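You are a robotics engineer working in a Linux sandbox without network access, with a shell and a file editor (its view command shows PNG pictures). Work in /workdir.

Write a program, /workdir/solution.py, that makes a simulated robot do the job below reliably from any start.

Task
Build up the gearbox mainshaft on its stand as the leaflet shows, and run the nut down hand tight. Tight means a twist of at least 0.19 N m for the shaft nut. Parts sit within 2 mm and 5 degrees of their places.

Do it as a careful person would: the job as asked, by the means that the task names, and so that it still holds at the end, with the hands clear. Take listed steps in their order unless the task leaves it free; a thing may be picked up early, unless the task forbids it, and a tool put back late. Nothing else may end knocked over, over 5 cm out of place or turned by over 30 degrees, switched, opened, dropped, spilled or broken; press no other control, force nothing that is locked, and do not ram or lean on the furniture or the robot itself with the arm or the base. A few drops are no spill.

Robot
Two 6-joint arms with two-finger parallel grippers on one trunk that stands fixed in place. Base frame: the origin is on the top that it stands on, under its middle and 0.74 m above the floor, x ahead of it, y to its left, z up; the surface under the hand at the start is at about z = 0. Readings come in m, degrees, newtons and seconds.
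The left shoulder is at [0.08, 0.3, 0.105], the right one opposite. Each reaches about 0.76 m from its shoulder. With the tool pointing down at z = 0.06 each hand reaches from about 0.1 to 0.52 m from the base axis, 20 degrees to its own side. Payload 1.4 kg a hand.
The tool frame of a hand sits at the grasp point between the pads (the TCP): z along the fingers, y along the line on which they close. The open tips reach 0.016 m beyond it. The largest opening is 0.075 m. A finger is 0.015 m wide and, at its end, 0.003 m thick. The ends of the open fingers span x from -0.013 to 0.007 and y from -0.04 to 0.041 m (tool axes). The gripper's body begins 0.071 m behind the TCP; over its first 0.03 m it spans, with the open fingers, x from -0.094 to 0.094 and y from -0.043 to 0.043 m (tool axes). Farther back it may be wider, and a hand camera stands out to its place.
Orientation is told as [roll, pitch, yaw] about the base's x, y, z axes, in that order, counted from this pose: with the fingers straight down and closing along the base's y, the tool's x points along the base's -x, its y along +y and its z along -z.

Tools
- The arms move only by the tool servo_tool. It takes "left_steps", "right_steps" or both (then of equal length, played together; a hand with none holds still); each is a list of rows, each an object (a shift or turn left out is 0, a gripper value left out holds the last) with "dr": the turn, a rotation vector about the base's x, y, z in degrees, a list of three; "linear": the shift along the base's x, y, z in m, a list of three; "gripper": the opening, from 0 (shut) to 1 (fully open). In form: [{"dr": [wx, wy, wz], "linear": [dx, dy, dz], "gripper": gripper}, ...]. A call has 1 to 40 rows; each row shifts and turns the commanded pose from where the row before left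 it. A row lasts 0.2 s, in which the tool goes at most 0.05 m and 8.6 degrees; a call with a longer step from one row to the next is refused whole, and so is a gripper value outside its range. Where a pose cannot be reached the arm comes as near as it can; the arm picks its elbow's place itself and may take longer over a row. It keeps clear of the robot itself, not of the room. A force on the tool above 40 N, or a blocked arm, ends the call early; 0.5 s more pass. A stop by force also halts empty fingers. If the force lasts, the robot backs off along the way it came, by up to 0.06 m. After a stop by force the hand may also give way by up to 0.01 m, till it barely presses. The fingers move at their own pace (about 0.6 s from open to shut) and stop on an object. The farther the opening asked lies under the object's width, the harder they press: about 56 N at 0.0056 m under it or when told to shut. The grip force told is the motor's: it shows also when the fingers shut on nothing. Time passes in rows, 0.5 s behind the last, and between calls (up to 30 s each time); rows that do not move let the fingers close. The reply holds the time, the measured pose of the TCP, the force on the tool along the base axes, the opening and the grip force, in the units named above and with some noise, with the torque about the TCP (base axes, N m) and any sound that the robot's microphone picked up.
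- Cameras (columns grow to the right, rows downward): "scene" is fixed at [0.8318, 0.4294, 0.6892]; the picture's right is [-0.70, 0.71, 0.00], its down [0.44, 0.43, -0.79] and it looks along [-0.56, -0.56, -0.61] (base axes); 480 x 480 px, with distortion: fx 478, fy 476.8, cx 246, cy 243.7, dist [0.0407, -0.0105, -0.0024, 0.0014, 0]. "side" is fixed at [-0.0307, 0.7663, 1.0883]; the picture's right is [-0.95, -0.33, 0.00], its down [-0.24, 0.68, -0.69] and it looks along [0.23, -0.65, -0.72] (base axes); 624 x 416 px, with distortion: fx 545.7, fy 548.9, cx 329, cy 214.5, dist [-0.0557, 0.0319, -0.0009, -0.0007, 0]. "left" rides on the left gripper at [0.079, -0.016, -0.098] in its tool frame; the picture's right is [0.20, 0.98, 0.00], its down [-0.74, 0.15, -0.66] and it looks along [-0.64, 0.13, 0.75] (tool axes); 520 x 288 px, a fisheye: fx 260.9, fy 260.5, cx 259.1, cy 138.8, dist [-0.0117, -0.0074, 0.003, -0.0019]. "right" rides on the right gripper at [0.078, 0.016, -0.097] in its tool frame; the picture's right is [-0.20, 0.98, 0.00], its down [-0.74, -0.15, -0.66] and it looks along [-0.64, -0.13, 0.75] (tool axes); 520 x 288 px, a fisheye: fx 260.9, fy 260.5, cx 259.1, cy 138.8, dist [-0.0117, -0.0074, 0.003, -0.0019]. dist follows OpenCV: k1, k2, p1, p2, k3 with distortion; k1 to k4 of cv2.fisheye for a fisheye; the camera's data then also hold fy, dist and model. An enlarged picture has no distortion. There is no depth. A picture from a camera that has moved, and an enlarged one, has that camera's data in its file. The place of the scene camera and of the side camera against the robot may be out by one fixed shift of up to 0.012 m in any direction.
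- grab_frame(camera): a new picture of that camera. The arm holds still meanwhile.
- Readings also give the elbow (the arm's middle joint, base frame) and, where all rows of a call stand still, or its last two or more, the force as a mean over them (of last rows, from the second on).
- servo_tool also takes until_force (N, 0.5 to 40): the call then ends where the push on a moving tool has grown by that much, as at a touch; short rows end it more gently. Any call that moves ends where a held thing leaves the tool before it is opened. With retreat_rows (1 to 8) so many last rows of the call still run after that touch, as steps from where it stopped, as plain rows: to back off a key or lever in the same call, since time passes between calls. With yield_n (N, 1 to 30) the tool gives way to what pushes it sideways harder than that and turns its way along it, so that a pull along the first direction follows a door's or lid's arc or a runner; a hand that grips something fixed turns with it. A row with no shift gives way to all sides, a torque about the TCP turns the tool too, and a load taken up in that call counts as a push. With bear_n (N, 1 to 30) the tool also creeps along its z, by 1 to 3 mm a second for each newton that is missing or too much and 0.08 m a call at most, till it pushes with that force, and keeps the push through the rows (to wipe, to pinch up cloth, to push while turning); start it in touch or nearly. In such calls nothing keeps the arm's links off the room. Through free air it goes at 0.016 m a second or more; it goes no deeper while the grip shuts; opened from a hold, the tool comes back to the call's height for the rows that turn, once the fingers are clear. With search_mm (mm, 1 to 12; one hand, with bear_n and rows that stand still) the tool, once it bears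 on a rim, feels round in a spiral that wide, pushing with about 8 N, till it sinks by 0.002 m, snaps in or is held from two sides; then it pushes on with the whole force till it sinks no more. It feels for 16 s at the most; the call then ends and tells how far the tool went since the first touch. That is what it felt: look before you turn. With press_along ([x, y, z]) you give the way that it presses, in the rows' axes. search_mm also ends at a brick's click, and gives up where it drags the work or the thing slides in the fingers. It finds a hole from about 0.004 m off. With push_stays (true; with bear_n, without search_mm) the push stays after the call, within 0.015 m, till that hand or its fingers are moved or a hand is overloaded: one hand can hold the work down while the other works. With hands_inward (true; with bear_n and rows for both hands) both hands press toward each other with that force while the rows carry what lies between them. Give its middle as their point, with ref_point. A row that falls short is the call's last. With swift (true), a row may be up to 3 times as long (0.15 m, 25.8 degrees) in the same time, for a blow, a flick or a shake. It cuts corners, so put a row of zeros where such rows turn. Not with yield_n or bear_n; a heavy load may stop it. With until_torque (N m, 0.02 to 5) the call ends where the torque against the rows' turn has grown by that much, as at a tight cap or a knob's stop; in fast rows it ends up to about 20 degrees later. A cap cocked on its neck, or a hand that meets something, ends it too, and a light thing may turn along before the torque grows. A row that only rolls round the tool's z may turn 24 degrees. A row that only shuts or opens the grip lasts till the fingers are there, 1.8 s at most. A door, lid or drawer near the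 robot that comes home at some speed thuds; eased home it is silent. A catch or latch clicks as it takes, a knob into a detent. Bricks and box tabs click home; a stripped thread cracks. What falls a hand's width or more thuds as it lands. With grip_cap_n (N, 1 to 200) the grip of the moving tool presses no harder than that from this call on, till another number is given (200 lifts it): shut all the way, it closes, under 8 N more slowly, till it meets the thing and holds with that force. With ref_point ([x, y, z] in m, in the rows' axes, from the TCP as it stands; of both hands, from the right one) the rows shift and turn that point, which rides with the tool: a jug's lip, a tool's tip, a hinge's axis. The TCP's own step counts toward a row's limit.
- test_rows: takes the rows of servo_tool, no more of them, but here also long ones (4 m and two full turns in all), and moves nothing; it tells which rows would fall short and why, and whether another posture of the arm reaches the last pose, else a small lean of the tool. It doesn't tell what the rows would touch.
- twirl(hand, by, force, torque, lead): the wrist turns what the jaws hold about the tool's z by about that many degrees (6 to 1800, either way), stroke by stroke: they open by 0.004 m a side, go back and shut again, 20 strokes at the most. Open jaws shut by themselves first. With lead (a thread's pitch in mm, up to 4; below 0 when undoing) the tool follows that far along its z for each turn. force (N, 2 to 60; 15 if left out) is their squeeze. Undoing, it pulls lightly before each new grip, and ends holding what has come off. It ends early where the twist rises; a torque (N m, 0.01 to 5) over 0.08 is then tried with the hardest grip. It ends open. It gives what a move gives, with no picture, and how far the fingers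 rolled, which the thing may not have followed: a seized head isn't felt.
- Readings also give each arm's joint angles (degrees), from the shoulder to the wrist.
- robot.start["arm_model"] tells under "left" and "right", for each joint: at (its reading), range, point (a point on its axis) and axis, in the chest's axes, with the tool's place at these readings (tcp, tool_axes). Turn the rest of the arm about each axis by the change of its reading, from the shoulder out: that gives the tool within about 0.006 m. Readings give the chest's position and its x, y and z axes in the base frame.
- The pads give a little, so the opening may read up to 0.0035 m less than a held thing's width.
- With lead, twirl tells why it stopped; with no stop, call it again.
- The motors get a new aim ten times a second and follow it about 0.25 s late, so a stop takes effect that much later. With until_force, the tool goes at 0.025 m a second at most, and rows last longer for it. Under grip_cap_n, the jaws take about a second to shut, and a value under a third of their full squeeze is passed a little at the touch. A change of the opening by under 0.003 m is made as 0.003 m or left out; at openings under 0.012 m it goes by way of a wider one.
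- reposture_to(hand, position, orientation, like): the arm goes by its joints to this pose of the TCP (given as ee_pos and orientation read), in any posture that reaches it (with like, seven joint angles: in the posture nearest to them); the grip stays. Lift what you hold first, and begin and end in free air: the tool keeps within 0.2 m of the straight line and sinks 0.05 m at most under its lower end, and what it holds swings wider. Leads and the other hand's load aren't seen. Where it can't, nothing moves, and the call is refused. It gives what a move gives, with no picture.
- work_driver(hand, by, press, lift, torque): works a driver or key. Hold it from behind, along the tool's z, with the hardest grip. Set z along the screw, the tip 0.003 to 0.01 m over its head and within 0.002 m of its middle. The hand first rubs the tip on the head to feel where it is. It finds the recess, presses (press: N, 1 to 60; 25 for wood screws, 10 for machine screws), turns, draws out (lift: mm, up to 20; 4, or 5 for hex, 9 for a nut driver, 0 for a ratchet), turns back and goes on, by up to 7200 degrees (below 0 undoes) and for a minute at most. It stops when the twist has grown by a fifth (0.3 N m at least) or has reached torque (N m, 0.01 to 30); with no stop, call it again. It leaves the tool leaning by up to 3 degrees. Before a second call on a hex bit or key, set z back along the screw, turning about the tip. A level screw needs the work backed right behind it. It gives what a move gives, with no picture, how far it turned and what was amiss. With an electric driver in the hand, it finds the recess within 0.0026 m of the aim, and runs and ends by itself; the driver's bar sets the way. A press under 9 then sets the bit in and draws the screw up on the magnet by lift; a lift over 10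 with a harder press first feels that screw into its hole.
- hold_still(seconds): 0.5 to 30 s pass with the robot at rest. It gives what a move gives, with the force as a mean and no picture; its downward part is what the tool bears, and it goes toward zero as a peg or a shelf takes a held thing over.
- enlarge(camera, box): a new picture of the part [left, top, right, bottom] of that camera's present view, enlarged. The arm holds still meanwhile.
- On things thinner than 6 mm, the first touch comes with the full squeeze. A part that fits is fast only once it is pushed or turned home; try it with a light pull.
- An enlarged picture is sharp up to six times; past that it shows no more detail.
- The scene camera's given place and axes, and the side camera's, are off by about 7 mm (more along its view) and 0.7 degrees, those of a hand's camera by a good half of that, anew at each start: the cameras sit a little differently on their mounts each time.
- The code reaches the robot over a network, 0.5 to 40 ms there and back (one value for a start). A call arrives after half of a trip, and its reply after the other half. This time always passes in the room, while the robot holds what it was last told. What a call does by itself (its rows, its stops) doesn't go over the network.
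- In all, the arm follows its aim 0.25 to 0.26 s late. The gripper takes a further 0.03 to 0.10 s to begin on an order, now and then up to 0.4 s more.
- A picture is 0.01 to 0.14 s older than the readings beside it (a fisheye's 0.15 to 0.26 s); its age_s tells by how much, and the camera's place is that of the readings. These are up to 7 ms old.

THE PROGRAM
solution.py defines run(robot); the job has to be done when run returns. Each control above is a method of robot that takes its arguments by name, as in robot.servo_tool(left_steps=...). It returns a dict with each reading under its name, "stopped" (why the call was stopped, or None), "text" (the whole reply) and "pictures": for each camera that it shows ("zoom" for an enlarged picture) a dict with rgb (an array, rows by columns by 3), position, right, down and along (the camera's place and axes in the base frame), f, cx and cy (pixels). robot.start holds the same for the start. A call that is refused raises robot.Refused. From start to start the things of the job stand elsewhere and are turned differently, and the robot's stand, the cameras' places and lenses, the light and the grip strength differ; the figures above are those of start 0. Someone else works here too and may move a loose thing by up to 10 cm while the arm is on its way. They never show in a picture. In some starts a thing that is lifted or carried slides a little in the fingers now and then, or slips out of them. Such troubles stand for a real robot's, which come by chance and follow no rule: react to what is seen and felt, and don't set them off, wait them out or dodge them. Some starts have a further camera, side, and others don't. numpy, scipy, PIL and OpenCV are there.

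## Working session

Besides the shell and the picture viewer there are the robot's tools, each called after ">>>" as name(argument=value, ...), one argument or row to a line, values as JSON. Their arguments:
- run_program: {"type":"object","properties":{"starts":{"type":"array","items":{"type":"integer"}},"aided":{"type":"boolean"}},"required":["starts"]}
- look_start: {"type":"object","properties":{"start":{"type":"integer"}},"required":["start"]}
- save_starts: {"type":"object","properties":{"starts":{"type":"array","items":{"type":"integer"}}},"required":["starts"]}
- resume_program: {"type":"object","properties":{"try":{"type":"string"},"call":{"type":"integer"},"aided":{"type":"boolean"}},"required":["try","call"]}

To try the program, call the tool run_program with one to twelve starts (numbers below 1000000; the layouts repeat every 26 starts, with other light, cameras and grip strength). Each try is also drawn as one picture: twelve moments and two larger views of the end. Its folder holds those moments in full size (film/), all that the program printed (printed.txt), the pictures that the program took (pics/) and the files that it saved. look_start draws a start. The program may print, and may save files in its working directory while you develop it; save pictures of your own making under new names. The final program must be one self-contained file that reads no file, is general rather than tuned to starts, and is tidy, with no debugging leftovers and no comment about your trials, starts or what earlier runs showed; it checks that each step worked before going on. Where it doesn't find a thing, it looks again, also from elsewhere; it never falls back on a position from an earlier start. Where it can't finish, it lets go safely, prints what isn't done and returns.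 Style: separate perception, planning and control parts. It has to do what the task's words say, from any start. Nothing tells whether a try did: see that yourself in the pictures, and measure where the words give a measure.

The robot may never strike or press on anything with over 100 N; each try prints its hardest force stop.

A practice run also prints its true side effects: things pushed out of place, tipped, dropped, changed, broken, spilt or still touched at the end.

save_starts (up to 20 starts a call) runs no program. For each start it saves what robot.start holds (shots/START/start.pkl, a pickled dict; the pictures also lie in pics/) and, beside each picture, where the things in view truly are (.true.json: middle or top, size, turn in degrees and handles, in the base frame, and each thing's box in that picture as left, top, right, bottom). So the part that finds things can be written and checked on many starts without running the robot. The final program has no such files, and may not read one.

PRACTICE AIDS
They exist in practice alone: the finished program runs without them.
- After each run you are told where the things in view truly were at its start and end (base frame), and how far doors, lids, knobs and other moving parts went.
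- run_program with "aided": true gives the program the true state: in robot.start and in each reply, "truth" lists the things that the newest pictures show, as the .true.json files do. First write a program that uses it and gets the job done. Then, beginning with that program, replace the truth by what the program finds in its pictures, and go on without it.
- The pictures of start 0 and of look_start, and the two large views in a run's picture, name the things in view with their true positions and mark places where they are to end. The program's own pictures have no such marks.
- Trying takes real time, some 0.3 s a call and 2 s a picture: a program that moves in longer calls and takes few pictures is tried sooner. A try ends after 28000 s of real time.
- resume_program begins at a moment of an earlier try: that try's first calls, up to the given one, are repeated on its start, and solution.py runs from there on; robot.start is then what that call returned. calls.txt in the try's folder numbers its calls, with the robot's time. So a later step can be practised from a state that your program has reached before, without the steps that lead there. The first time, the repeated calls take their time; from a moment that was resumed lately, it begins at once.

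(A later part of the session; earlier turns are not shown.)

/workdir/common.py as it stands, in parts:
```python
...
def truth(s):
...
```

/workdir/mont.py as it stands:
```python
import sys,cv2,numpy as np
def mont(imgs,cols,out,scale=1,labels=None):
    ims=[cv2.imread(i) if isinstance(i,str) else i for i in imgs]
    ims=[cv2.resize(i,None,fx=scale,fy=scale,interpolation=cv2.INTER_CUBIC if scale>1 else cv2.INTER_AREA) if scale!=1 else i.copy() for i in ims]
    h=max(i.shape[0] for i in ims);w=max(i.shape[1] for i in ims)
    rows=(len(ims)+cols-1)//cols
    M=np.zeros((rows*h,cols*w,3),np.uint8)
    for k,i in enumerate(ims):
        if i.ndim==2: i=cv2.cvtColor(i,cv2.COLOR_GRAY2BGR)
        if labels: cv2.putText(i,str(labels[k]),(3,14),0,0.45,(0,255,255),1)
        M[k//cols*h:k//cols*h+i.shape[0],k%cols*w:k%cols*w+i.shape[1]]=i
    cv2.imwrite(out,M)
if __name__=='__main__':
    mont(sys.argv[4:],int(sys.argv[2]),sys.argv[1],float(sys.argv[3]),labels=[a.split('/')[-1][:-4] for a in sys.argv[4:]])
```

```bash
cd /workdir && cat src/g_eyes.py src/h_room.py
```

```text
# ======================================================================================
# Perception: looking and measuring
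# ======================================================================================
def outline(pose, radius, low, high):
    """Points round an upright cylinder about a pose."""
    return pose([polar(radius, a, z) for a in np.arange(8) * np.pi / 4 for z in (low, high)])


class Eyes:
    """Takes pictures, measures things in them, and keeps the calibration up to date."""

    def __init__(self, rig, arms, calibration):
        self.rig, self.arms, self.calibration = rig, arms, calibration
        self.lenses = {name: View(picture) for name, picture in rig.robot.start["pictures"].items()}
        self.mounts = {hand: camera_mount(hand) for hand in HANDS}

    def camera(self, name):
        """The camera's present pose as a function of the calibration's state."""
        if name not in HANDS:
            return lambda x=None: self.calibration.fixed_camera(name, self.lenses[name].pose, x)
        joints, mount = self.arms[name].joints, self.mounts[name]
        return lambda x=None: self.calibration.tool(name, joints, x) @ mount

    def picture(self, name, box=None):
        if box is None:
            view = View(self.rig.call("grab_frame", camera=name)["pictures"][name])
        else:
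            view = View(self.rig.call("enlarge", camera=name, box=[int(round(edge)) for edge in box])["pictures"]["zoom"])
        view.camera = self.camera(name)
        view.blockers = [(finger_shape(self.arms[name].width), self.mounts[name].inv)] if name in HANDS else []
        return view

    def close_up(self, name, points, border=8):
        """An enlarged picture of these points."""
        lens = self.lenses[name]
        pixels = lens.pixels(self.camera(name)().inv(points))
        low, high = (np.clip(corner, 0, lens.size) for corner in (pixels.min(0) - border, pixels.max(0) + border))
        half = np.clip((high - low).max() / 2, 36, lens.size.min() / 2)
        middle = np.clip((low + high) / 2, half, lens.size - half)
        return self.picture(name, [*(middle - half), *(middle + half)])

    def find_mount(self, hand):
        """Tell from the fingers how the camera sits on the hand; returns how well they matched."""
        view = self.picture(hand, (130, 50, 390, 288))
        fit = locate(view, finger_shape(self.arms[hand].width), camera_mount(hand).inv, spread(np.array([3, 3, 4.5]), 0.3))
        if fit.score > 0.5:
            self.mounts[hand] = fit.pose.inv
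        return fit.score

    def measure(self, view, shape, place, doubt, blockers=(), spin_known=False):
        """Fit a thing expected at place(state), give or take the doubt."""
        camera = view.camera()
        prior = camera.inv @ place(None)
        doubt = doubt + Calibration.NOISE + self.calibration.doubt(lambda x: (view.camera(x) @ prior).minus(place(x)))
        blockers = view.blockers + [(other, camera.inv @ pose) for other, pose in blockers]
        return locate(view, shape, prior, turned_spread(doubt, camera.R.T), blockers, spin_known)

    def learn(self, view, fit, place, doubt):
        """Improve the calibration by a fit of a thing that is at place(state), give or take the doubt."""
        noise = turned_spread(np.linalg.inv(fit.information + np.linalg.inv(spread(100, 30))), view.camera().R)
        return self.calibration.update(lambda x: (view.camera(x) @ fit.pose).minus(place(x)), noise + Calibration.NOISE + doubt)

    def loose_part(self, view, kind, pose, doubt, blockers=()):
        """The pose of a part that lies flat near this pose, as seen from where the camera is believed to be, and the match."""
        fit = self.measure(view, kind.shape, lambda x: pose, spread(np.array([doubt / MM, doubt / MM, 0.3]), 0.15), blockers)
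        if fit.score > GOOD_MATCH:
            seen = view.camera() @ fit.pose
            self.learn(view, fit, lambda x: Pose((*seen.p[:2], pose.p[2]), turn(UP * seen.yaw)), spread(np.array([100, 100, 0.3]), np.array([0.2, 0.2, 30])))
        return view.camera() @ fit.pose, fit.score

    def stand(self, view, stack, blockers=()):
        """The pose of the stand with what is on it, as seen from where the camera is believed to be, and the match."""
        fit = self.measure(view, stack, self.calibration.stand, np.zeros((6, 6)), blockers, True)
        if fit.score <= GOOD_MATCH:
            return self.calibration.stand(), fit.score
        self.learn(view, fit, self.calibration.stand, np.zeros((6, 6)))
        return view.camera() @ fit.pose, fit.score

    def held_part(self, view, hand, kind, hold, shift, tilt, blockers=()):
        """A part's pose in the tool's axes, and the match; it is expected at hold, give or take shift (mm) and tilt (degrees)."""
        mount, camera = self.mounts[hand], view.camera()
        doubt = turned_spread(spread(np.array([shift, 0.7, shift]), np.array([1.0, tilt, 1.0])), mount.R.T)
        blockers = view.blockers + [(other, camera.inv @ pose) for other, pose in blockers]
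        fit = locate(view, kind.shape, mount.inv @ hold, doubt, blockers, False)
        return mount @ fit.pose, fit.score


GOOD_MATCH = 0.3


def best_phase(view, shape, pose, angles, blockers=()):
    """Of the pose turned by each angle, the one at which these edges match best, and by how much it leads."""
    local = view.camera().inv
    blockers = view.blockers + [(other, local @ place) for other, place in blockers]
    scores = np.array([refine(view, shape, local @ pose.spun(a), local @ pose.spun(a), spread(0.15, 0.2), blockers, (3,)).score for a in angles])
    return pose.spun(angles[scores.argmax()]), np.diff(np.sort(scores))[-1]
# ======================================================================================
# Planning: the room and the ways through it
# ======================================================================================
class Room:
    """Obstacles: upright cylinders (x, y, radius, top), balls (x, y, z, radius) and convex blocks (planes)."""

    def __init__(self, cylinders=(), balls=(), blocks=()):
        self.cylinders, self.balls, self.blocks = np.reshape(cylinders, (-1, 4)), np.reshape(balls, (-1, 4)), list(blocks)

    def distance(self, points):
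        """From each point to the nearest obstacle, the bench aside."""
        p = points[..., None, :]
        aside = np.hypot(p[..., 0] - self.cylinders[:, 0], p[..., 1] - self.cylinders[:, 1]) - self.cylinders[:, 2]
        above = p[..., 2] - self.cylinders[:, 3]
        found = [np.hypot(np.maximum(aside, 0), np.maximum(above, 0)) + np.minimum(np.maximum(aside, above), 0),
                 np.linalg.norm(p - self.balls[:, :3], axis=-1) - self.balls[:, 3]]
        found += [(points @ planes[:, :3].T - planes[:, 3]).max(-1, keepdims=True) for planes in self.blocks]
        return np.concatenate(found, -1).min(-1, initial=1.0)

    def gaps(self, hand, joints, balls):
        """The gap between each ball of an arm and the room, for each set of joint angles."""
        points = place_balls(hand, joints, balls)
        gap = np.minimum(self.distance(points), points[..., 2] + 0.012 * (np.arange(len(balls)) < FINGER_BALLS)) - balls[:, 4]
        own = np.hypot(*np.moveaxis(points[..., :2] - arm_base(hand)[:2], -1, 0)) - 0.055
        own = np.hypot(np.maximum(own, 0), np.maximum(points[..., 2] - 0.15, 0)) - balls[:, 4]
        return np.minimum(gap, np.where(balls[:, 0] > 2, own, 1))


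MAST = [(-0.3 * z + 0.004, 0, z, 0.03) for z in np.arange(0.1, 0.6, 0.03)] + [(-0.12, 0, 0.67, 0.08), (0, 0, 0.06, 0.045)]


def block(pose, planes):
    """Planes (normal, offset) given in a thing's axes, in the base frame."""
    planes = np.array(planes, float)
    normals = planes[:, :3] @ pose.R.T
    return np.c_[normals, planes[:, 3] + normals @ pose.p]


def between(a, b, step=2 * DEG):
    return a + np.linspace(0, 1, int(np.abs(b - a).max() / step) + 2)[:, None] * (b - a)


def find_way(hand, start, goal, gap, margin, rng, tries=400):
    """Joint-space waypoints from start to goal; gap(joints) stays over the margin, or near the ends over what it is there."""
    ends = np.array([start, goal])
    end_points, end_gaps = link_frames(hand, ends)[0][:, 6], gap(ends)

    def free(a, b):
        path = between(a, b)
        away = np.linalg.norm(link_frames(hand, path)[0][:, None, 6] - end_points, axis=-1)
        return (gap(path) >= np.minimum(margin, (end_gaps - 1.5 * MM + 0.25 * away).min(1))).all()

    def length(way):
        origins = link_frames(hand, np.array(way))[0][:, 6]
        return np.linalg.norm(np.diff(origins, axis=0), axis=1).sum() + 0.08 * np.abs(np.diff(way, axis=0)).max(1).sum()

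    def raised(joints):
        tool = forward(hand, joints)
        inward = -heading(joints[0] * MIRROR[hand][1])
        for rise, back, lean in itertools.product((0.03, 0.06, 0.11, 0.17, 0.22), (0, 0.05, 0.11, -0.06), (0, 25 * DEG)):
            q = inverse(hand, tool.moved(np.r_[UP * rise + inward * back, np.cross(UP, inward) * lean]))
            if joint_room(q) > 3 * DEG:
                yield q

    if free(start, goal):
        return [start, goal]
    outs, ins = ([end] + [q for q in raised(end) if free(end, q)] for end in ends)
    for a, b in sorted(itertools.product(outs, ins), key=lambda pair: length([start, *pair, goal]))[:250]:
        if free(a, b):
            return shortened([start, a, b, goal], free)
    trees = [[(q, [end, q]) for q in nodes] for end, nodes in zip(ends, (outs, ins))]
    for _ in range(tries):
        azimuth = rng.uniform(*np.sort(ends[:, 0]) + (-0.5, 0.5)) * MIRROR[hand][1]
        q = inverse(hand, Pose(arm_base(hand) + heading(azimuth) * rng.uniform(0.13, 0.42) + UP * rng.uniform(0.07, 0.3),
                               attitude(azimuth + rng.uniform(-1, 1), rng.uniform(0, 50 * DEG))))
        if joint_room(q) < 3 * DEG or gap(q) < margin:
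            continue
        links = []
        for tree in trees:
            near = sorted(tree, key=lambda node: np.abs(node[0] - q).sum())[:4]
            links.append(next((way + [q] for node, way in near if free(node, q)), None))
            if links[-1]:
                tree.append((q, links[-1]))
        if all(links):
            return shortened(links[0] + links[1][::-1], free)
    return None


def shortened(way, free):
    kept, k = [way[0]], 0
    while k < len(way) - 1:
        k = next((j for j in range(len(way) - 1, k + 1, -1) if free(way[k], way[j])), k + 1)
        kept.append(way[k])
    return kept
```

```bash
cd /workdir && cat src/i_plan.py src/j_arm.py
```

```text
# ======================================================================================
# Planning: what is on the bench, and how to take each part and bring it to the shaft
# ======================================================================================
TIP_DROP = 16.5 * MM
PAD_MIDDLE = 8.5 * MM
JOINT_SPARE = 5 * DEG
LEAFLET_PLANES = [(1, 0, 0, 0.21), (-1, 0, 0, 0.21), (0, 1, 0, 0.1), (0, 0, 1, 0.267), (0, -0.875, 0.484, 0.0844)]


def slab(x, y, top):
    return [(1, 0, 0, x), (-1, 0, 0, x), (0, 1, 0, y), (0, -1, 0, y), (0, 0, 1, top)]


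@dataclass(eq=False)
class Part:
    """What is known of a part: the pose of its underside while it lies loose, and how far that may be off."""
    kind: Kind
    pose: Pose = None
    doubt: float = 0.01
    fitted: bool = False
    spin: float = 0.0


class Bench:
    """All that is known of the things."""

    def __init__(self, calibration):
        self.calibration = calibration
        self.parts = {kind: Part(kind) for kind in KINDS}
        self.leaflet = self.board = None
        self.stack = STAND

    @property
    def stand(self):
        return self.calibration.stand()

    def loose(self):
        return [part for part in self.parts.values() if part.pose is not None and not part.fitted]

    def fit(self, part):
        part.fitted = True
        self.stack = self.stack + part.kind.shape.smooth.placed(part.kind.seat / MM)

    def room(self, balls=(), without=None, shaft=True):
        x, y, _ = self.stand.p
        cylinders = [(*part.pose.p[:2], part.kind.shape.radius, part.pose.p[2] + part.kind.height) for part in self.loose() if part is not without]
        cylinders += [(x, y, 0.036, 0.033)] + [(*arm_base(hand)[:2], 0.05, 0.02) for hand in HANDS]
        if shaft:
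            cylinders += [(x, y, 0.019, 0.05), (x, y, 0.012, SHAFT_TOP)]
            cylinders += [(x, y, kind.shape.radius, kind.seat + kind.height) for kind, part in self.parts.items() if part.fitted]
        blocks = [block(self.stand, slab(0.06, 0.06, 0.015))]
        if self.leaflet:
            blocks.append(block(self.leaflet, LEAFLET_PLANES))
        if self.board:
            blocks += [block(self.board, slab(0.125, 0.033, 0.008)), block(self.board, slab(0.12, 0.008, RIB_TOP))]
        return Room(cylinders, np.vstack([MAST, np.reshape(balls, (-1, 4))]), blocks)


def grasp_pose(kind, place, facing, lean):
    """The tool pose that takes a part whose underside is at this place."""
    return Pose(place + UP * (kind.tips + TIP_DROP) - heading(facing) * PAD_MIDDLE * np.sin(lean), attitude(facing, lean))


def grasp_opening(kind):
    return min(2 * kind.shape.radius + 0.016, FULL_OPENING)


def load_balls(kind, hold):
    """Balls in the tool's axes that roughly fill a held part."""
    size = max(kind.height / 2 + 2 * MM, kind.shape.radius / 3)
    rim = max(kind.shape.radius - size + 2 * MM, 0)
    return np.c_[hold([polar(rim * (k < 6), k * np.pi / 3, kind.height / 2) for k in range(7)]), np.full(7, size)]


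def on_shaft(tool, hold, stand, height, spin=0.0):
    """The tool pose near this one that puts the held part on the shaft's axis, its underside at this height."""
    R = turn(stand.axis * spin) @ turn(swing(tool.R @ hold.axis, stand.axis)) @ tool.R
    return Pose(stand(UP * height) - R @ hold.p, R)


def lowest_height(hold):
    """How far down the shaft a held part can be brought before the gripper's body meets the shaft's end."""
    cosine = -hold.axis[2]
    return SHAFT_TOP + 3 * MM - (71 * MM + hold.p[2] - 7 * MM * np.sqrt(1 - cosine ** 2)) / cosine


def view_pose(hand, target, distance, elevation, facing, off_axis=28 * DEG):
    """The tool pose from which the camera sees the target so far from the line of the fingers."""
    R = attitude(facing, np.pi / 2 - elevation - off_axis)
    eye = target - distance * (heading(facing) * np.cos(elevation) - UP * np.sin(elevation))
    return Pose(eye - R @ camera_mount(hand).p, R)


@dataclass
class Grasp:
    hand: str
    facing: float
    lean: float
    cost: float


class Planner:
    """Chooses hands, grasps and ways."""
    LEANS = np.arange(0, 41, 5) * DEG

    def __init__(self, bench, arms):
        self.bench, self.arms, self.rng = bench, arms, np.random.default_rng(0)

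    def room(self, hand, **options):
        """The room of one arm, with the other arm in it."""
        other = self.arms[HANDS[hand == "left"]]
        balls = body_balls(other.hand, FULL_OPENING)
        pedestal = [(*arm_base(other.hand)[:2], z, 0.06) for z in (0.04, 0.11)]
        return self.bench.room(np.vstack([np.c_[place_balls(other.hand, inverse(other.hand, other.pose), balls), balls[:, 4]], pedestal]), **options)

    def spare(self, hand, poses):
        """How far the joints stay from their stops at these poses."""
        return min(joint_room(self.bench.calibration.joints(hand, pose)) for pose in poses)

    def gaps(self, hand, poses, room, opening=FULL_OPENING):
        """The least gap of the fingers and of the rest of the arm at these poses, or None if one is out of reach."""
        joints = [inverse(hand, pose) for pose in poses]
        if any(q is None for q in joints) or self.spare(hand, poses) < JOINT_SPARE:
            return None
        gaps = room.gaps(hand, np.array(joints), body_balls(hand, opening))
        return gaps[:, :FINGER_BALLS].min(), gaps[:, FINGER_BALLS:].min()

    def first_free(self, hand, poses, margin=0.025):
        room = self.room(hand)
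        return next((pose for pose in poses if min(self.gaps(hand, [pose], room) or [0]) > margin), None)

    def way(self, hand, goal, load=None, without=None):
        """Joint angles to be read along a free way to the goal."""
        arm, room = self.arms[hand], self.room(hand, without=without)
        balls, end = body_balls(hand, arm.width, load), inverse(hand, goal)
        for margin in (0.03, 0.018, 0.01):
            way = None if end is None else find_way(hand, inverse(hand, arm.pose), end, lambda q: room.gaps(hand, q, balls).min(-1), margin, self.rng)
            way = way and [self.bench.calibration.joints(hand, forward(hand, q)) for q in way[1:]]
            if way and min(map(joint_room, way)) > -DEG:
                return way
        raise Trouble(f"the {hand} arm finds no free way")

    def grasps(self, hand, part, place):
        """For each lean, the best way for a hand to take or set down a part at this place."""
        kind, room, found = part.kind, self.room(hand, without=part), []
        for lean in self.LEANS:
            options = []
            for swerve in np.arange(-100, 101, 10) * DEG:
                facing = bearing(hand, place) + swerve
                askew = abs(wrap(facing - self.bench.board.yaw, np.pi)) if place[2] > RIB_TOP / 2 and self.bench.board else 0
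                tool = grasp_pose(kind, place, facing, lean)
                poses = [tool.shifted(-tool.axis * back) for back in (0, 0.025, 0.05)]
                gaps = self.gaps(hand, poses, room, grasp_opening(kind))
                if gaps and gaps[0] > -2 * MM and gaps[1] > 4 * MM and askew < 50 * DEG:
                    cost = (0.3 * swerve ** 2 + 1.5 * askew ** 2 + 2 * max(0, 1 - gaps[0] / 0.008) ** 2 + 3 * max(0, 1 - gaps[1] / 0.025) ** 2
                            + 2 * max(0, 1 - self.spare(hand, poses) / (15 * DEG)) ** 2)
                    options.append(Grasp(hand, facing, lean, cost))
            found += [min(options, key=lambda grasp: grasp.cost)] if options else []
        return found

    def approach(self, hand, kind, lean, sweep=0.0):
        """The best side from which a hand that leans so brings a part down the shaft, or None; sweep is the turn it needs each way."""
        room, stand, options = self.room(hand, shaft=False), self.bench.stand.p, []
        for swerve in np.arange(-60, 61, 10) * DEG:
            facing = bearing(hand, stand) + swerve
            poses = [grasp_pose(kind, stand + UP * z, facing + a, lean) for z in (max(kind.seat, 0.06), SHAFT_TOP + 0.015) for a in {-sweep, sweep}]
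            gaps = self.gaps(hand, poses, room)
            if gaps and min(gaps) > 0.012:
                cost = 0.3 * swerve ** 2 + 3 * max(0, 1 - gaps[1] / 0.035) ** 2 + 3 * max(0, 1 - self.spare(hand, poses) / (18 * DEG)) ** 2
                options.append(Grasp(hand, facing, lean, cost))
        return min(options, key=lambda grasp: grasp.cost, default=None)

    def direct(self, part, place):
        """The best grasp from which the same hand can fit the part, or None."""
        options = []
        for hand in HANDS:
            stretch = 8 * max(0, np.linalg.norm(self.bench.stand.p - arm_base(hand)) - 0.33)
            for grasp in self.grasps(hand, part, place):
                approach = self.approach(hand, part.kind, grasp.lean, 35 * DEG * (part.kind in (HUB, NUT)))
                if approach:
                    liking = ((grasp.lean - (35 if part.kind is WASHER else 30 if part.kind.seat < 0.07 else 25) * DEG) / (15 * DEG)) ** 2
                    options.append(Grasp(hand, grasp.facing, grasp.lean, grasp.cost + approach.cost + stretch + liking))
        return min(options, key=lambda grasp: grasp.cost, default=None)
# ======================================================================================
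# Control: the arms
# ======================================================================================
class Trouble(Exception):
    """A step did not work."""


class Rig:
    """The robot and its newest readings."""

    def __init__(self, robot):
        self.robot, self.reading = robot, robot.start

    def call(self, control, **arguments):
        try:
            reply = getattr(self.robot, control)(**arguments)
        except self.robot.Refused as refusal:
            raise Trouble(f"{control} was refused: {refusal}") from None
        if "left_ee_pos" in reply:
            self.reading = reply
        return reply


def cheapest_step(scaled, error, sense):
    """The joint step that best removes a scaled error, moving few joints and reversing fewer."""
    best, weight = (np.inf, np.zeros(6)), np.linalg.norm(scaled, axis=0)
    for chosen in itertools.product((False, True), repeat=6):
        chosen, step = np.array(chosen), np.zeros(6)
        if chosen.any():
            A = scaled[:, chosen]
            step[chosen] = np.linalg.solve(A.T @ A + np.diag(0.01 * weight[chosen] ** 2), A.T @ error)
            jitter = np.where(np.sign(step) == sense, 0.07, 0.14) * weight * Arm.PLAY * chosen
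            best = min(best, (((error - scaled @ step) ** 2).sum() + (jitter ** 2).sum(), step), key=lambda pair: pair[0])
    return best[1]


class Arm:
    """One arm, moved in its joints with the lead that their friction and sag ask for."""
    PLAY = np.array([0.42, 0.95, 1.08, 1.28, 1.18, 0.9]) * DEG
    SAG = np.array([0.0, 0.0, -0.35, 0.1, 0.0, 0.0]) * DEG

    def __init__(self, rig, hand, calibration):
        self.rig, self.hand, self.calibration = rig, hand, calibration
        self.command = self.read_pose
        self.joints = inverse(hand, self.command)
        self.play, self.sag, self.sense = self.PLAY.copy(), self.SAG.copy(), np.zeros(6)

    def read(self, name):
        return self.rig.reading[f"{self.hand}_{name}"]

    @property
    def read_pose(self):
        return Pose(self.read("ee_pos"), Rotation.from_euler("xyz", self.read("orientation"), degrees=True).as_matrix() @ FINGERS_DOWN)

    @property
    def pose(self):
        """Where the tool is believed truly to be."""
        return self.calibration.tool(self.hand, self.joints)

    @property
    def aim(self):
        return inverse(self.hand, self.command)

    @property
    def width(self):
        return self.read("width")

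    def servo(self, rows, **options):
        reply = self.rig.call("servo_tool", **{f"{self.hand}_steps": rows}, **options)
        motors = inverse(self.hand, self.read_pose)
        self.joints = np.clip(self.joints, motors - Calibration.BACKLASH, motors + Calibration.BACKLASH)
        return reply["stopped"] or ("out of reach" if "out of reach" in reply["text"] else None)

    def grip(self, opening, **options):
        self.servo([{"gripper": float(np.clip(opening / FULL_OPENING, 0, 1))}, {"linear": [0, 0, 0]}], **options)

    def rows(self, aims, pace):
        """Rows through these joint aims, and the commanded pose after each."""
        rows, poses, last = [], [self.command], self.aim
        for aim in aims:
            tools = link_frames(self.hand, between(last, aim))[0][:, 6]
            length = np.linalg.norm(np.diff(tools, axis=0), axis=1).max() * (len(tools) - 1)
            turning = np.linalg.norm(tool_jacobian(self.hand, (last + aim) / 2)[3:] @ (aim - last))
            count = int(max(length / 0.04, turning / (6.5 * DEG), np.abs(aim - last).max() / (7 * DEG)) / pace) + 1
            for k in range(1, count + 1):
                poses.append(forward(self.hand, last + (aim - last) * k / count))
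                step = poses[-1].minus(poses[-2])
                rows.append({"linear": step[:3].tolist(), "dr": (step[3:] / DEG).tolist()})
            last = aim
        return rows, poses[1:]

    def run(self, aims, pace=1.0, rest=0, check=False, **options):
        """Play joint aims; returns why the robot stopped, if it did."""
        aims = np.clip(aims, JOINT_RANGE[:, 0] + 0.3 * DEG, JOINT_RANGE[:, 1] - 0.3 * DEG)
        rows, poses = self.rows(aims, pace)
        rows, poses = rows + [{"linear": [0, 0, 0]}] * rest, poses + poses[-1:] * rest
        before = self.joints
        for first in range(0, len(rows), 40):
            some = rows[first:first + 40]
            if check and "fall short" in self.rig.call("test_rows", **{f"{self.hand}_steps": some})["text"]:
                raise Trouble(f"the {self.hand} arm cannot go that way")
            stop = self.servo(some, **options)
            self.command = self.read_pose if stop else poses[first + len(some) - 1]
            if stop:
                return stop
        moved = self.joints - before
        self.sense = np.where(abs(moved) > 0.15 * DEG, np.sign(moved), self.sense)
        return None

    def learn_friction(self, moving, rate):
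        """Update sag and play from how far the joints that just moved trail their aims."""
        miss = np.where(moving, self.aim - self.joints - self.sag - self.play * self.sense, 0)
        self.sag += rate * miss
        self.play = np.clip(self.play + 0.07 * miss * self.sense, 0.5 * self.PLAY, 1.8 * self.PLAY)

    def travel(self, way, pace=1.0):
        """Through free air along joint waypoints."""
        last = way[-1] - ([self.joints] + way)[-2]
        far = abs(last) > 2.5 * DEG
        stop = self.run(way[:-1] + [way[-1] + self.sag + np.where(far, 0.8, 0.5) * self.play * np.sign(last)], pace, rest=1, check=True)
        if stop:
            raise Trouble(f"the {self.hand} arm was stopped on its way ({stop})")
        self.sense = np.where(far, np.sign(last), self.sense)
        self.joints = np.where(far, inverse(self.hand, self.read_pose) - Calibration.BACKLASH * self.sense, self.joints)
        self.learn_friction(far, 0.4)

    def glide(self, poses, free=False, check=True, **options):
        """Along closely spaced true poses, one a row; the first is where the tool should be now. Returns why it stopped, if it did."""
        path = [self.calibration.joints(self.hand, pose) for pose in poses]
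        if min(map(joint_room, path)) < -2 * DEG:
            raise Trouble(f"the {self.hand} arm cannot reach so far")
        path = np.array(path)
        steps = np.diff(path, axis=0)
        drive = np.tanh(steps / (0.1 * np.abs(steps).max(1, keepdims=True) + 1e-9))
        aims = path[1:] + self.sag + self.play * drive
        stop = self.run([path[0] + self.sag + 0.8 * self.play * drive[0], *aims], rest=1, check=check, **options)
        moving = (abs(drive[-1]) > 0.9) & (abs(path[-1] - path[0]) > DEG)
        if free and not stop:
            self.sense = np.where(moving, np.sign(drive[-1]), self.sense)
            self.learn_friction(moving, 0.4)
        return stop

    def line(self, goal, step=6 * MM, start=None, **options):
        """Straight to a true pose."""
        start = start or self.pose
        change = goal.minus(start)
        count = int(max(np.linalg.norm(change[:3]), np.linalg.norm(change[3:]) * 0.1) / step) + 1
        return self.glide([start.moved(change * k / count) for k in range(count + 1)], **options)

    def settle(self, pose, point=(0, 0, 0), across=0.6 * MM, along=1.2 * MM, angle=0.6 * DEG, rounds=10):
        """Creep through free air until a point of the tool is this near to where it is at the true pose, and its axes within the angle."""
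        goal = self.calibration.joints(self.hand, pose)
        if joint_room(goal) < -2 * DEG:
            raise Trouble(f"the {self.hand} arm cannot reach so far")
        jacobian = tool_jacobian(self.hand, goal)
        jacobian[:3] += np.cross(jacobian[3:].T, pose.R @ point).T
        scaled = jacobian / np.array([across, across, along, angle, angle, angle])[:, None]
        stuck = np.zeros(6)
        for k in range(rounds + 1):
            now = self.joints
            error = scaled @ (goal - now)
            good = max(np.linalg.norm(error[:3]), np.linalg.norm(error[3:])) < 1 + 0.15 * max(0, k - 4)
            if good or k == rounds:
                return good
            step = cheapest_step(scaled, error, self.sense)
            sense = np.sign(step)
            onward = self.aim + 0.85 * step + sense * stuck
            back = now + self.sag + 0.8 * self.play * sense + 0.7 * step
            aim = np.where((sense == self.sense) | (sense * (back - onward) < 0), onward, back)
            if self.run([np.where(sense == 0, self.aim, aim)]):
                return False
            self.sense = np.where(sense == 0, self.sense, sense)
            moved = (self.joints - now) * sense
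            stuck = np.where((sense != 0) & (moved < 0.3 * abs(step)), 0.1 * self.PLAY, 0)
            self.learn_friction((sense != 0) & (moved > 0.15 * DEG), 0.25)
```

```bash
cd /workdir && cat src/k_job.py x/debug.py x/aided.py build.py
```

```text
# ======================================================================================
# Control: the job
# ======================================================================================
ENTRIES = {WASHER: 99 * MM, LARGE_CAGE: 99 * MM, LARGE_GEAR: 83 * MM, LOWER_RING: 83 * MM, HUB: 99 * MM, SLEEVE: 99 * MM,
           UPPER_RING: 101.5 * MM, SMALL_GEAR: 125 * MM}
LET_GO = {LOWER_RING: 1.5 * MM, UPPER_RING: 2.5 * MM}


class Fitter:
    def __init__(self, robot):
        self.rig, self.calibration = Rig(robot), Calibration()
        self.arms = {hand: Arm(self.rig, hand, self.calibration) for hand in HANDS}
        self.eyes = Eyes(self.rig, self.arms, self.calibration)
        self.bench = Bench(self.calibration)
        self.planner = Planner(self.bench, self.arms)
        self.part = self.hold = None

    def go(self, hand, pose, pace=1.0):
        load = load_balls(self.part.kind, self.hold) if self.part else None
        self.arms[hand].travel(self.planner.way(hand, pose, load, self.part), pace)

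    def park(self, hand):
        out = -0.9 * MIRROR[hand][1]
        pose = Pose(arm_base(hand) + heading(out) * 0.27 + UP * 0.2, attitude(out, 25 * DEG))
        if np.linalg.norm(self.arms[hand].pose.p - pose.p) > 0.03:
            self.go(hand, pose)

    def study_stand(self, hand):
        for swerve in np.array([0, 35, -35]) * DEG:
            middle = self.bench.stand(UP * 0.07)
            pose = self.planner.first_free(hand, (view_pose(hand, middle, distance, elevation * DEG, bearing(hand, middle) + swerve * share, 32 * DEG)
                                                  for share in (1, 0.5) for distance in (0.24, 0.28, 0.33) for elevation in (35, 25, 45)), 0.04)
            if pose:
                self.go(hand, pose)
                view = self.eyes.close_up(hand, np.vstack([outline(self.bench.stand, 0.085, 0, 0.01), self.bench.stand([UP * SHAFT_TOP])]), 16)
                stand, match = self.eyes.stand(view, STAND)
                if match > GOOD_MATCH:
                    turned, lead = best_phase(view, SHAFT_SPLINES, stand, (0, np.pi / 2))
                    self.spline_votes += lead * np.cos(2 * (turned.yaw - stand.yaw))

    def see_part(self, hand, part):
        view = self.eyes.close_up(hand, outline(part.pose, part.kind.shape.radius + 2 * part.doubt, 0, part.kind.height))
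        pose, match = self.eyes.loose_part(view, part.kind, part.pose, part.doubt)
        if match <= GOOD_MATCH:
            raise Trouble(f"the {part.kind.name} is not where it was")
        part.pose, part.doubt = Pose((*pose.p[:2], part.pose.p[2]), turn(UP * pose.yaw)), 1.5 * MM
        return view, pose

    def pick(self, part, grasp):
        arm, kind = self.arms[grasp.hand], part.kind
        self.park(HANDS[arm.hand == "left"])
        arm.grip(grasp_opening(kind))
        tool = grasp_pose(kind, part.pose.p, grasp.facing, grasp.lean)
        self.go(arm.hand, tool.shifted(-tool.axis * 0.06))
        view, pose = self.see_part(arm.hand, part)
        if kind is HUB:
            pose, lead = best_phase(view, HUB_BORE, pose, np.array([0, 20, 40]) * DEG)
        facing = grasp.facing
        if kind is NUT:
            facing += wrap(pose.yaw - facing, np.pi / 3)
        turned = pose
        tool = grasp_pose(kind, pose.p, facing, grasp.lean)
        near = tool.shifted(-tool.axis * (kind.height - kind.tips + 6 * MM) / np.cos(grasp.lean))
        arm.line(near, free=True)
        view, pose = self.see_part(arm.hand, part)
        tool = grasp_pose(kind, pose.p, facing, grasp.lean)
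        near = tool.shifted(-tool.axis * (kind.height - kind.tips + 4 * MM) / np.cos(grasp.lean))
        arm.settle(near, across=1.2 * MM, along=2 * MM, angle=DEG)
        arm.line(tool.shifted(UP * 1.5 * MM), 4 * MM, free=True)
        arm.settle(tool, (0, 0, PAD_MIDDLE), 0.9 * MM, 0.7 * MM, 0.7 * DEG)
        if kind is HUB:
            pose = pose.spun(np.round((pose.inv @ turned).yaw / (20 * DEG)) * 20 * DEG)
        hold = arm.pose.inv @ pose
        hold.p[1] = 0
        arm.grip(0)
        if abs(arm.width - kind.width + 1.5 * MM) > 3.5 * MM:
            raise Trouble(f"the fingers did not close on the {kind.name}")
        self.part, self.hold = part, hold
        arm.line(arm.pose.shifted(UP * 0.035), free=True)
        self.see_held(arm, self.eyes.close_up(arm.hand, self.held_outline(arm)), 2.5, 3)

    def held_outline(self, arm):
        return outline(arm.pose @ self.hold, self.part.kind.shape.radius + 2 * MM, -3 * MM, self.part.kind.height + 2 * MM)

    def see_held(self, arm, view, shift, tilt, blockers=()):
        kind = self.part.kind
        hold, match = self.eyes.held_part(view, arm.hand, kind, self.hold, shift, tilt, blockers)
        if match <= 0.8 * GOOD_MATCH:
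            raise Trouble(f"the {kind.name} is not seen in the hand")
        pitch = 2 * np.pi / max(kind.shape.symmetry, 1)
        self.hold = hold.spun(np.round((hold.inv @ self.hold).yaw / pitch) * pitch)

    def sight(self, arm, level):
        """Measure the held part and the shaft in one picture; level is the height of what the part meets next."""
        stand = self.bench.stand
        points = np.vstack([self.held_outline(arm), outline(stand, 0.02, level - 0.035, level)])
        view = self.eyes.close_up(arm.hand, points)
        self.see_held(arm, view, 2, 2, [(self.bench.stack, stand)])
        return self.eyes.stand(view, self.bench.stack, [(self.part.kind.shape, arm.pose @ self.hold)])[0]

    def height(self, arm, stand):
        return stand.inv((arm.pose @ self.hold).p)[2]

    def mating_turn(self, arm, stand):
        """The least turn about the shaft that puts the held part's splines into the gaps."""
        yaw = (stand.inv @ arm.pose @ self.hold).yaw
        if self.part.kind is HUB:
            return wrap(30 * DEG * (self.spline_votes > 0) - yaw, 60 * DEG)
        if self.part.kind is SLEEVE:
            return wrap(30 * DEG * (self.spline_votes > 0) + 10 * DEG - yaw, 20 * DEG)
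        return 0.0

    def line_up(self, arm, level, across):
        """Bring the held part onto the shaft's axis, just over this level."""
        for _ in range(3):
            stand = self.sight(arm, level)
            goal = on_shaft(arm.pose, self.hold, stand, level + 3 * MM, self.mating_turn(arm, stand))
            change = goal.minus(arm.pose)
            if max(np.linalg.norm(change[:3]) / (6 * MM), np.linalg.norm(change[3:]) / (3 * DEG)) > 1:
                arm.line(goal.shifted(UP * MM), 4 * MM, free=True)
            arm.settle(goal, self.hold.p, across)
            if np.linalg.norm(change[:2]) < 6 * MM and np.linalg.norm(change[3:]) < 5 * DEG:
                break
        return stand

    def lower(self, arm, stand, height):
        """Down the shaft's axis; returns how far short of the height the part stays."""
        start, top = arm.pose, self.height(arm, stand)
        levels = np.linspace(top, height, int((top - height) / 0.014) + 2)
        for upper, under in zip(levels, levels[1:]):
            stop = arm.line(start.shifted(stand.axis * (under - top)), 2.5 * MM, start.shifted(stand.axis * (upper - top)))
            if stop or self.height(arm, stand) > under + 4 * MM:
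                break
        return self.height(arm, stand) - height

    def thread_on(self, arm):
        kind = self.part.kind
        lean = np.arccos(-self.hold.axis[2])
        approach = self.planner.approach(arm.hand, kind, lean, 35 * DEG * (kind in (HUB, NUT)))
        if approach is None:
            raise Trouble(f"the {kind.name} cannot be brought over the shaft")
        self.go(arm.hand, on_shaft(Pose(R=attitude(approach.facing, lean)), self.hold, self.bench.stand, SHAFT_TOP + 0.014), 0.6)
        stand = self.line_up(arm, SHAFT_TOP, 1.2 * MM if kind in ENTRIES else 0.8 * MM)
        if kind in ENTRIES:
            self.lower(arm, stand, ENTRIES[kind] + 6 * MM)
            stand = self.line_up(arm, ENTRIES[kind], 0.6 * MM)
        self.lower(arm, stand, max(kind.seat + LET_GO.get(kind, 0.5 * MM), lowest_height(self.hold)))

    def let_go(self, arm):
        arm.grip(grasp_opening(self.part.kind))
        self.part = self.hold = None
        arm.line(arm.pose.shifted(-arm.pose.axis * 0.03 - unit(arm.pose.axis * (1, 1, 0)) * 0.035), 8 * MM, free=True)

    def see_fitted(self, arm, kind):
        """The part's pose on the stand, and the match."""
        view = self.eyes.close_up(arm.hand, outline(self.bench.stand, 0.036, kind.seat - 0.02, kind.seat + kind.height + 0.015))
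        seat = self.bench.stand @ Pose(UP * kind.seat)
        stand, _ = self.eyes.stand(view, self.bench.stack, [(kind.shape, seat)])
        local = view.camera().inv
        fit = locate(view, kind.shape, local @ stand @ Pose(UP * (kind.seat + 2 * MM)), turned_spread(spread(np.array([1, 1, 4]), 1.5), local.R),
                     view.blockers + [(self.bench.stack, local @ stand)], False)
        return stand.inv @ view.camera() @ fit.pose, fit.score
import pickle,time
np.set_printoptions(precision=1,suppress=True,linewidth=200)
DBG=dict(n=0,f=None,save=True)
def say(*a):
    r=DBG['f'].rig; print('%5.0fs #%d'%(r.reading['t'],DBG['n']),*a)
_call=Rig.call
def call(self,control,**kw):
    DBG['n']+=1; r=_call(self,control,**kw)
    if control=='servo_tool' and (r['stopped'] or 'out of reach' in r['text']): say('STOP',r['stopped'],r['text'][:300].split('t:')[0])
    if control=='test_rows' and 'fall short' in r['text']: say('SHORT',r['text'][:300])
    return r
Rig.call=call
_locate=locate
def locate(view,shape,prior,cov,blockers=(),spin_known=True):
    f=_locate(view,shape,prior,cov,blockers,spin_known)
    if DBG['save']:
        if not hasattr(view,'dbg'): view.dbg=np.ascontiguousarray((255*(view.rgb[...,::-1]/255.)**.75).astype(np.uint8)); view.k=0; view.n=DBG['n']
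        for u in visible_edges(view,shape,f.pose,blockers)[1]: cv2.circle(view.dbg,tuple(np.round((view.size-1-u if 0 else u)*16).astype(int)),12,[(0,0,255),(0,255,0),(255,0,255)][view.k%3],-1,cv2.LINE_AA,4)
        view.k+=1; view.txt=getattr(view,'txt','%d'%view.n)+' %.2f'%f.score; im=view.dbg[::-1,::-1].copy(); cv2.putText(im,view.txt,(3,30),0,.6,(0,255,255),2)
        cv2.imwrite('o%04d.jpg'%view.n,im,[1,88])
    DBG['fit']=f; return f
def trace(cls,name,fmt):
    g=getattr(cls,name)
    def w(self,*a,**k):
        n=DBG['n']; r=g(self,*a,**k); t=fmt(self,r,DBG['n']-n,*a,**k)
        if t: say(name,t)
        return r
    setattr(cls,name,w)
def P6(d): return '%s mm %s deg'%(d[:3]/MM,d[3:]/DEG)
NAMES={'thrust washer':WASHER,**{k.name:k for k in KINDS}}
def kind_of(t): return (UPPER_RING if t['tilt']>90 else LOWER_RING) if t['name']=='synchro ring' else NAMES.get(t['name'])
trace(Eyes,'find_mount',lambda s,r,n,h:'%s %.2f'%(h,r))
trace(Eyes,'loose_part',lambda s,r,n,v,k,p,*a:'%s %.2f d=%s tilt %s'%(k.name,r[1],(r[0].p-p.p)/MM,swing(UP,r[0].axis)[:2]/DEG))
trace(Eyes,'stand',lambda s,r,n,*a:'%.2f n=%d local-global top %s tilt %s'%(r[1],DBG['fit'].count,(r[0](UP*.13)-s.calibration.stand()(UP*.13))/MM,swing(UP,r[0].axis)[:2]/DEG))
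trace(Eyes,'held_part',lambda s,r,n,v,h,k,hold,*a:'%.2f %s'%(r[1],P6(r[0].minus(hold))))
trace(Arm,'settle',lambda s,r,n,pose,point=(0,0,0),*a,**k:'%s n=%d %s'%(r,n,P6((s.pose@Pose(point)).minus(pose@Pose(point)))))
trace(Arm,'line',lambda s,r,n,pose,*a,**k:'%s F%s'%(P6(s.pose.minus(pose)),np.array(s.read('contact_force'))))
trace(Arm,'grip',lambda s,r,n,o,**k:'%.1f -> %.1f %.0fN'%(o/MM,s.width/MM,s.read('grasp_force')))
trace(Fitter,'lower',lambda s,r,n,arm,st,h:'to %.1f short %.1f'%(h/MM,r/MM))
trace(Fitter,'see_fitted',lambda s,r,n,arm,k:'%s %.2f %s yaw %.1f'%(k.name,r[1],P6(r[0].minus(Pose(UP*k.seat,turn(UP*r[0].yaw)))),r[0].yaw/DEG))
def setup(robot):
    F=DBG['f']=Fitter(robot); B=F.bench; F.spline_votes=0
    for t in robot.start['truth']:
        k=kind_of(t); P=Pose((*t['centre'][:2],0),turn(UP*t['yaw']*DEG))
        if k: B.parts[k].pose=P.shifted(UP*k.rest); B.parts[k].doubt=.005
        elif t['name']=='leaflet': B.leaflet=P
        else: B.board=P
    w=B.parts[WASHER].pose.p
    F.calibration.guess_stand(Pose((*min({(0.244,0.272):(0.30,0.005),(0.143,0.182):(0.297,-0.098),(0.259,0.209):(0.304,-0.086),(0.238,0.092):(.305,-.2)}.items(),key=lambda kv:np.hypot(kv[0][0]-w[0],kv[0][1]-w[1]))[1],0)))
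    for h in HANDS: F.eyes.find_mount(h)
    for h in HANDS: F.park(h)
    for h in HANDS: F.study_stand(h); F.park(h)
    say('votes',F.spline_votes,B.stand.p/MM)
    return F
def checkpoint(F,name):
    st=dict(x=F.calibration.x,P=F.calibration.P,mounts={h:(m.p,m.R) for h,m in F.eyes.mounts.items()},votes=F.spline_votes,n=DBG['n'],
        arms={h:(a.command.p,a.command.R,a.joints,a.play,a.sag,a.sense) for h,a in F.arms.items()})
    pickle.dump(st,open('cp_%s.pkl'%name,'wb'))
def run(robot):
    F=setup(robot)
    for kind in KINDS[:NPARTS]:
        part=F.bench.parts[kind]; g=F.planner.direct(part,part.pose.p)
        say('=====',kind.name,g and (g.hand,round((g.facing-bearing(g.hand,part.pose.p))/DEG),round(g.lean/DEG),round(g.cost,1)))
        arm=F.arms[g.hand]; F.pick(part,g); F.thread_on(arm); F.let_go(arm); F.see_fitted(arm,kind); F.bench.fit(part)
NPARTS=4
"""build.py [experiment.py]: src/*.py (+ an experiment that overrides run) -> solution.py"""
import glob,sys
files=sorted(glob.glob('/workdir/src/*.py'))+sys.argv[1:]
text='\n\n\n'.join(open(f).read().strip('\n') for f in files)+'\n'
open('/workdir/solution.py','w').write(text)
compile(text,'solution.py','exec'); print(len(text.splitlines()),'lines')
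```

```bash
cd /workdir && cat lib.py common.py && cat runs/010_start1/printed.txt | cut -c1-200 && python3 -c "
import pickle
print(pickle.load(open('stands.pkl','rb')))
from common import *
for t in truth(1): print(t)
"
```

```text
import glob,pickle,json
for _f in sorted(glob.glob('/workdir/src/*.py')): exec(compile(open(_f).read(),_f,'exec'))
from mont import mont
np.set_printoptions(precision=4,suppress=True,linewidth=200)
def loadpic(f):
    p=json.load(open(f[:-4]+'.json')); p['rgb']=cv2.imread(f)[...,::-1].copy(); return p
def overlay(view,items,scale=2,gamma=0.7,blockers=(),im=None):
    if im is None:
        im=(255*(view.rgb[...,::-1]/255.)**gamma).astype(np.uint8)
        im=cv2.resize(im,None,fx=scale,fy=scale,interpolation=cv2.INTER_CUBIC)
    for k,(shape,pose) in enumerate(items):
        P,px,n=visible_edges(view,shape,pose,blockers)
        for u in px: cv2.circle(im,tuple(np.round(((u+.5)*scale-.5)*16).astype(int)),14,[(0,0,255),(0,255,0),(255,0,255),(255,255,0)][k%4],-1,cv2.LINE_AA,4)
    return im
import json,pickle,numpy as np,cv2,glob
def truth(s):
    d={}
    for c in ['scene','side','left','right']:
        try: t=json.load(open(f'shots/{s}/pics/000_{c}.true.json'))
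        except: continue
        for th in t['things']:
            n=th['name']
            if n=='synchro ring': n+=' up' if th['tilt']>90 else ' down'
            d[n]=th
    return d
def start(s): return pickle.load(open(f'shots/{s}/start.pkl','rb'))
def project(p,P):
    P=np.atleast_2d(np.asarray(P,float))
    R=np.array([p['right'],p['down'],p['along']],float)
    X=(P-np.asarray(p['position']))@R.T
    fy=p.get('fy',p['f'])
    m=p.get('model')
    if m=='fisheye':
        r=np.hypot(X[:,0],X[:,1]); th=np.arctan2(r,X[:,2]); k=p['dist']
        td=th*(1+k[0]*th**2+k[1]*th**4+k[2]*th**6+k[3]*th**8)
        x=X[:,0]/np.maximum(r,1e-12)*td; y=X[:,1]/np.maximum(r,1e-12)*td
    else:
        x=X[:,0]/X[:,2]; y=X[:,1]/X[:,2]
        if m=='radial':
            k=p['dist']; r2=x*x+y*y; g=1+k[0]*r2+k[1]*r2**2+k[4]*r2**3
            x,y=x*g+2*k[2]*x*y+k[3]*(r2+2*x*x), y*g+k[2]*(r2+2*y*y)+2*k[3]*x*y
    return np.c_[p['f']*x+p['cx'],fy*y+p['cy']]
def ortho(p,z=0,x0=-0.05,x1=0.65,y0=-0.7,y1=0.7,res=0.002):
    xs=np.arange(x1,x0,-res); ys=np.arange(y1,y0,-res)
    X,Y=np.meshgrid(xs,ys,indexing='ij')
    uv=project(p,np.c_[X.ravel(),Y.ravel(),np.full(X.size,z)]).astype(np.float32).reshape(*X.shape,2)
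    return cv2.remap(p['rgb'],uv[...,0],uv[...,1],cv2.INTER_LINEAR),X,Y
def loadpic(f):
    p=json.load(open(f[:-4]+'.json')); p['rgb']=cv2.imread(f)[...,::-1].copy(); return p
    0s #1 find_mount left 0.89
    0s #2 find_mount right 0.89
   10s #9 stand 0.71 n=750 local-global top [ 0.  -0.   0.1] tilt [0. 0.]
   12s #12 stand 0.66 n=756 local-global top [0.  0.9 0.3] tilt [-0. -0.]
   15s #15 stand 0.62 n=698 local-global top [-0.4  0.4 -0.2] tilt [-0.1 -0.1]
   25s #20 stand 0.71 n=687 local-global top [0.  0.  0.2] tilt [-0.  0.]
   27s #23 stand 0.66 n=689 local-global top [-0.7 -0.8  0.6] tilt [0. 0.]
   31s #26 stand 0.66 n=759 local-global top [ 0.7 -0.6  0. ] tilt [0. 0.]
   35s #28 votes 0.9812215968836395 [302.5  -0.5   0. ]
   35s #28 ===== thrust washer ('right', 0, 35, np.float64(0.7))
   37s #29 grip 58.0 -> 58.1 0N
   44s #32 loose_part thrust washer 0.71 d=[4.  0.6 0.2] tilt [ 0.5 -0.2]
   47s #34 line [-3.1 -0.1  3. ] mm [ 0.  -0.2  0.4] deg F[-3.4 -8.  -1.3]
   47s #35 loose_part thrust washer 0.64 d=[-1.1 -0.5 -0.6] tilt [ 0.3 -0. ]
   54s #45 settle False n=10 [-0.7 -2.3  0.6] mm [-0.4  0.1  0.2] deg
   56s #47 line [1.4 1.  7.6] mm [ 0.6 -0.4  0.1] deg F[-2.6 -6.4 -0.9]
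   62s #55 settle True n=8 [0.4 1.  0.1] mm [-0.3  0.4 -0.2] deg
   64s #56 grip 0.0 -> 40.7 54N
Traceback (most recent call last):
  File "solution.py", line 1532, in run
    arm=F.arms[g.hand]; F.pick(part,g); F.thread_on(arm); F.let_go(arm); F.see_fitted(arm,kind); F.bench.fit(part)
                        ~~~~~~^^^^^^^^
  File "solution.py", line 1381, in pick
    arm.line(arm.pose.shifted(UP * 0.035), free=True)
    ~~~~~~~~^^^^^^^^^^^^^^^^^^^^^^^^^^^^^^^^^^^^^^^^^
  File "solution.py", line 1491, in w
    n=DBG['n']; r=g(self,*a,**k); t=fmt(self,r,DBG['n']-n,*a,**k)
                  ~^^^^^^^^^^^^^
  File "solution.py", line 1273, in line
    return self.glide([start.moved(change * k / count) for k in range(count + 1)], **options)
           ~~~~~~~~~~^^^^^^^^^^^^^^^^^^^^^^^^^^^^^^^^^^^^^^^^^^^^^^^^^^^^^^^^^^^^^^^^^^^^^^^^
  File "solution.py", line 1256, in glide
    raise Trouble(f"the {self.hand} arm cannot reach so far")
<run_path>.Trouble: the right arm cannot reach so far
{0: array([ 0.296, -0.192,  0.   ]), 1: array([0.308, 0.007, 0.   ]), 2: array([ 0.29 , -0.187,  0.   ]), 3: array([ 0.301, -0.095,  0.   ]), 4: array([ 0.309, -0.107,  0.   ]), 5: array([ 0.312, -0.204,  0.   ]), 6: array([ 0.296, -0.087,  0.   ]), 7: array([ 0.308, -0.087,  0.   ]), 8: array([ 0.299, -0.105,  0.   ]), 9: array([ 0.31 , -0.094,  0.   ]), 10: array([ 0.307, -0.062, -0.   ]), 11: array([ 0.295, -0.097,  0.   ]), 12: array([ 0.303, -0.197,  0.   ]), 13: array([ 0.298, -0.212,  0.   ]), 14: array([ 0.294, -0.094,  0.   ]), 15: array([0.35 , 0.131, 0.   ]), 16: array([ 0.315, -0.095,  0.   ]), 17: array([ 0.295, -0.208,  0.   ]), 18: array([ 0.312, -0.147,  0.   ]), 19: array([0.302, 0.096, 0.   ]), 20: array([ 0.304, -0.101,  0.   ]), 21: array([ 0.299, -0.095,  0.   ]), 22: array([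 0.25, -0.1 ,  0.  ]), 23: array([ 0.073, -0.4  ,  0.   ]), 24: array([ 0.295, -0.136,  0.   ]), 25: array([ 0.301, -0.19 ,  0.   ])}
thrust washer
large needle bearing
large gear
synchro ring down
synchro hub
selector sleeve
synchro ring up
small needle bearing
small gear
spacer
ball bearing
shaft nut
parts board
leaflet
```

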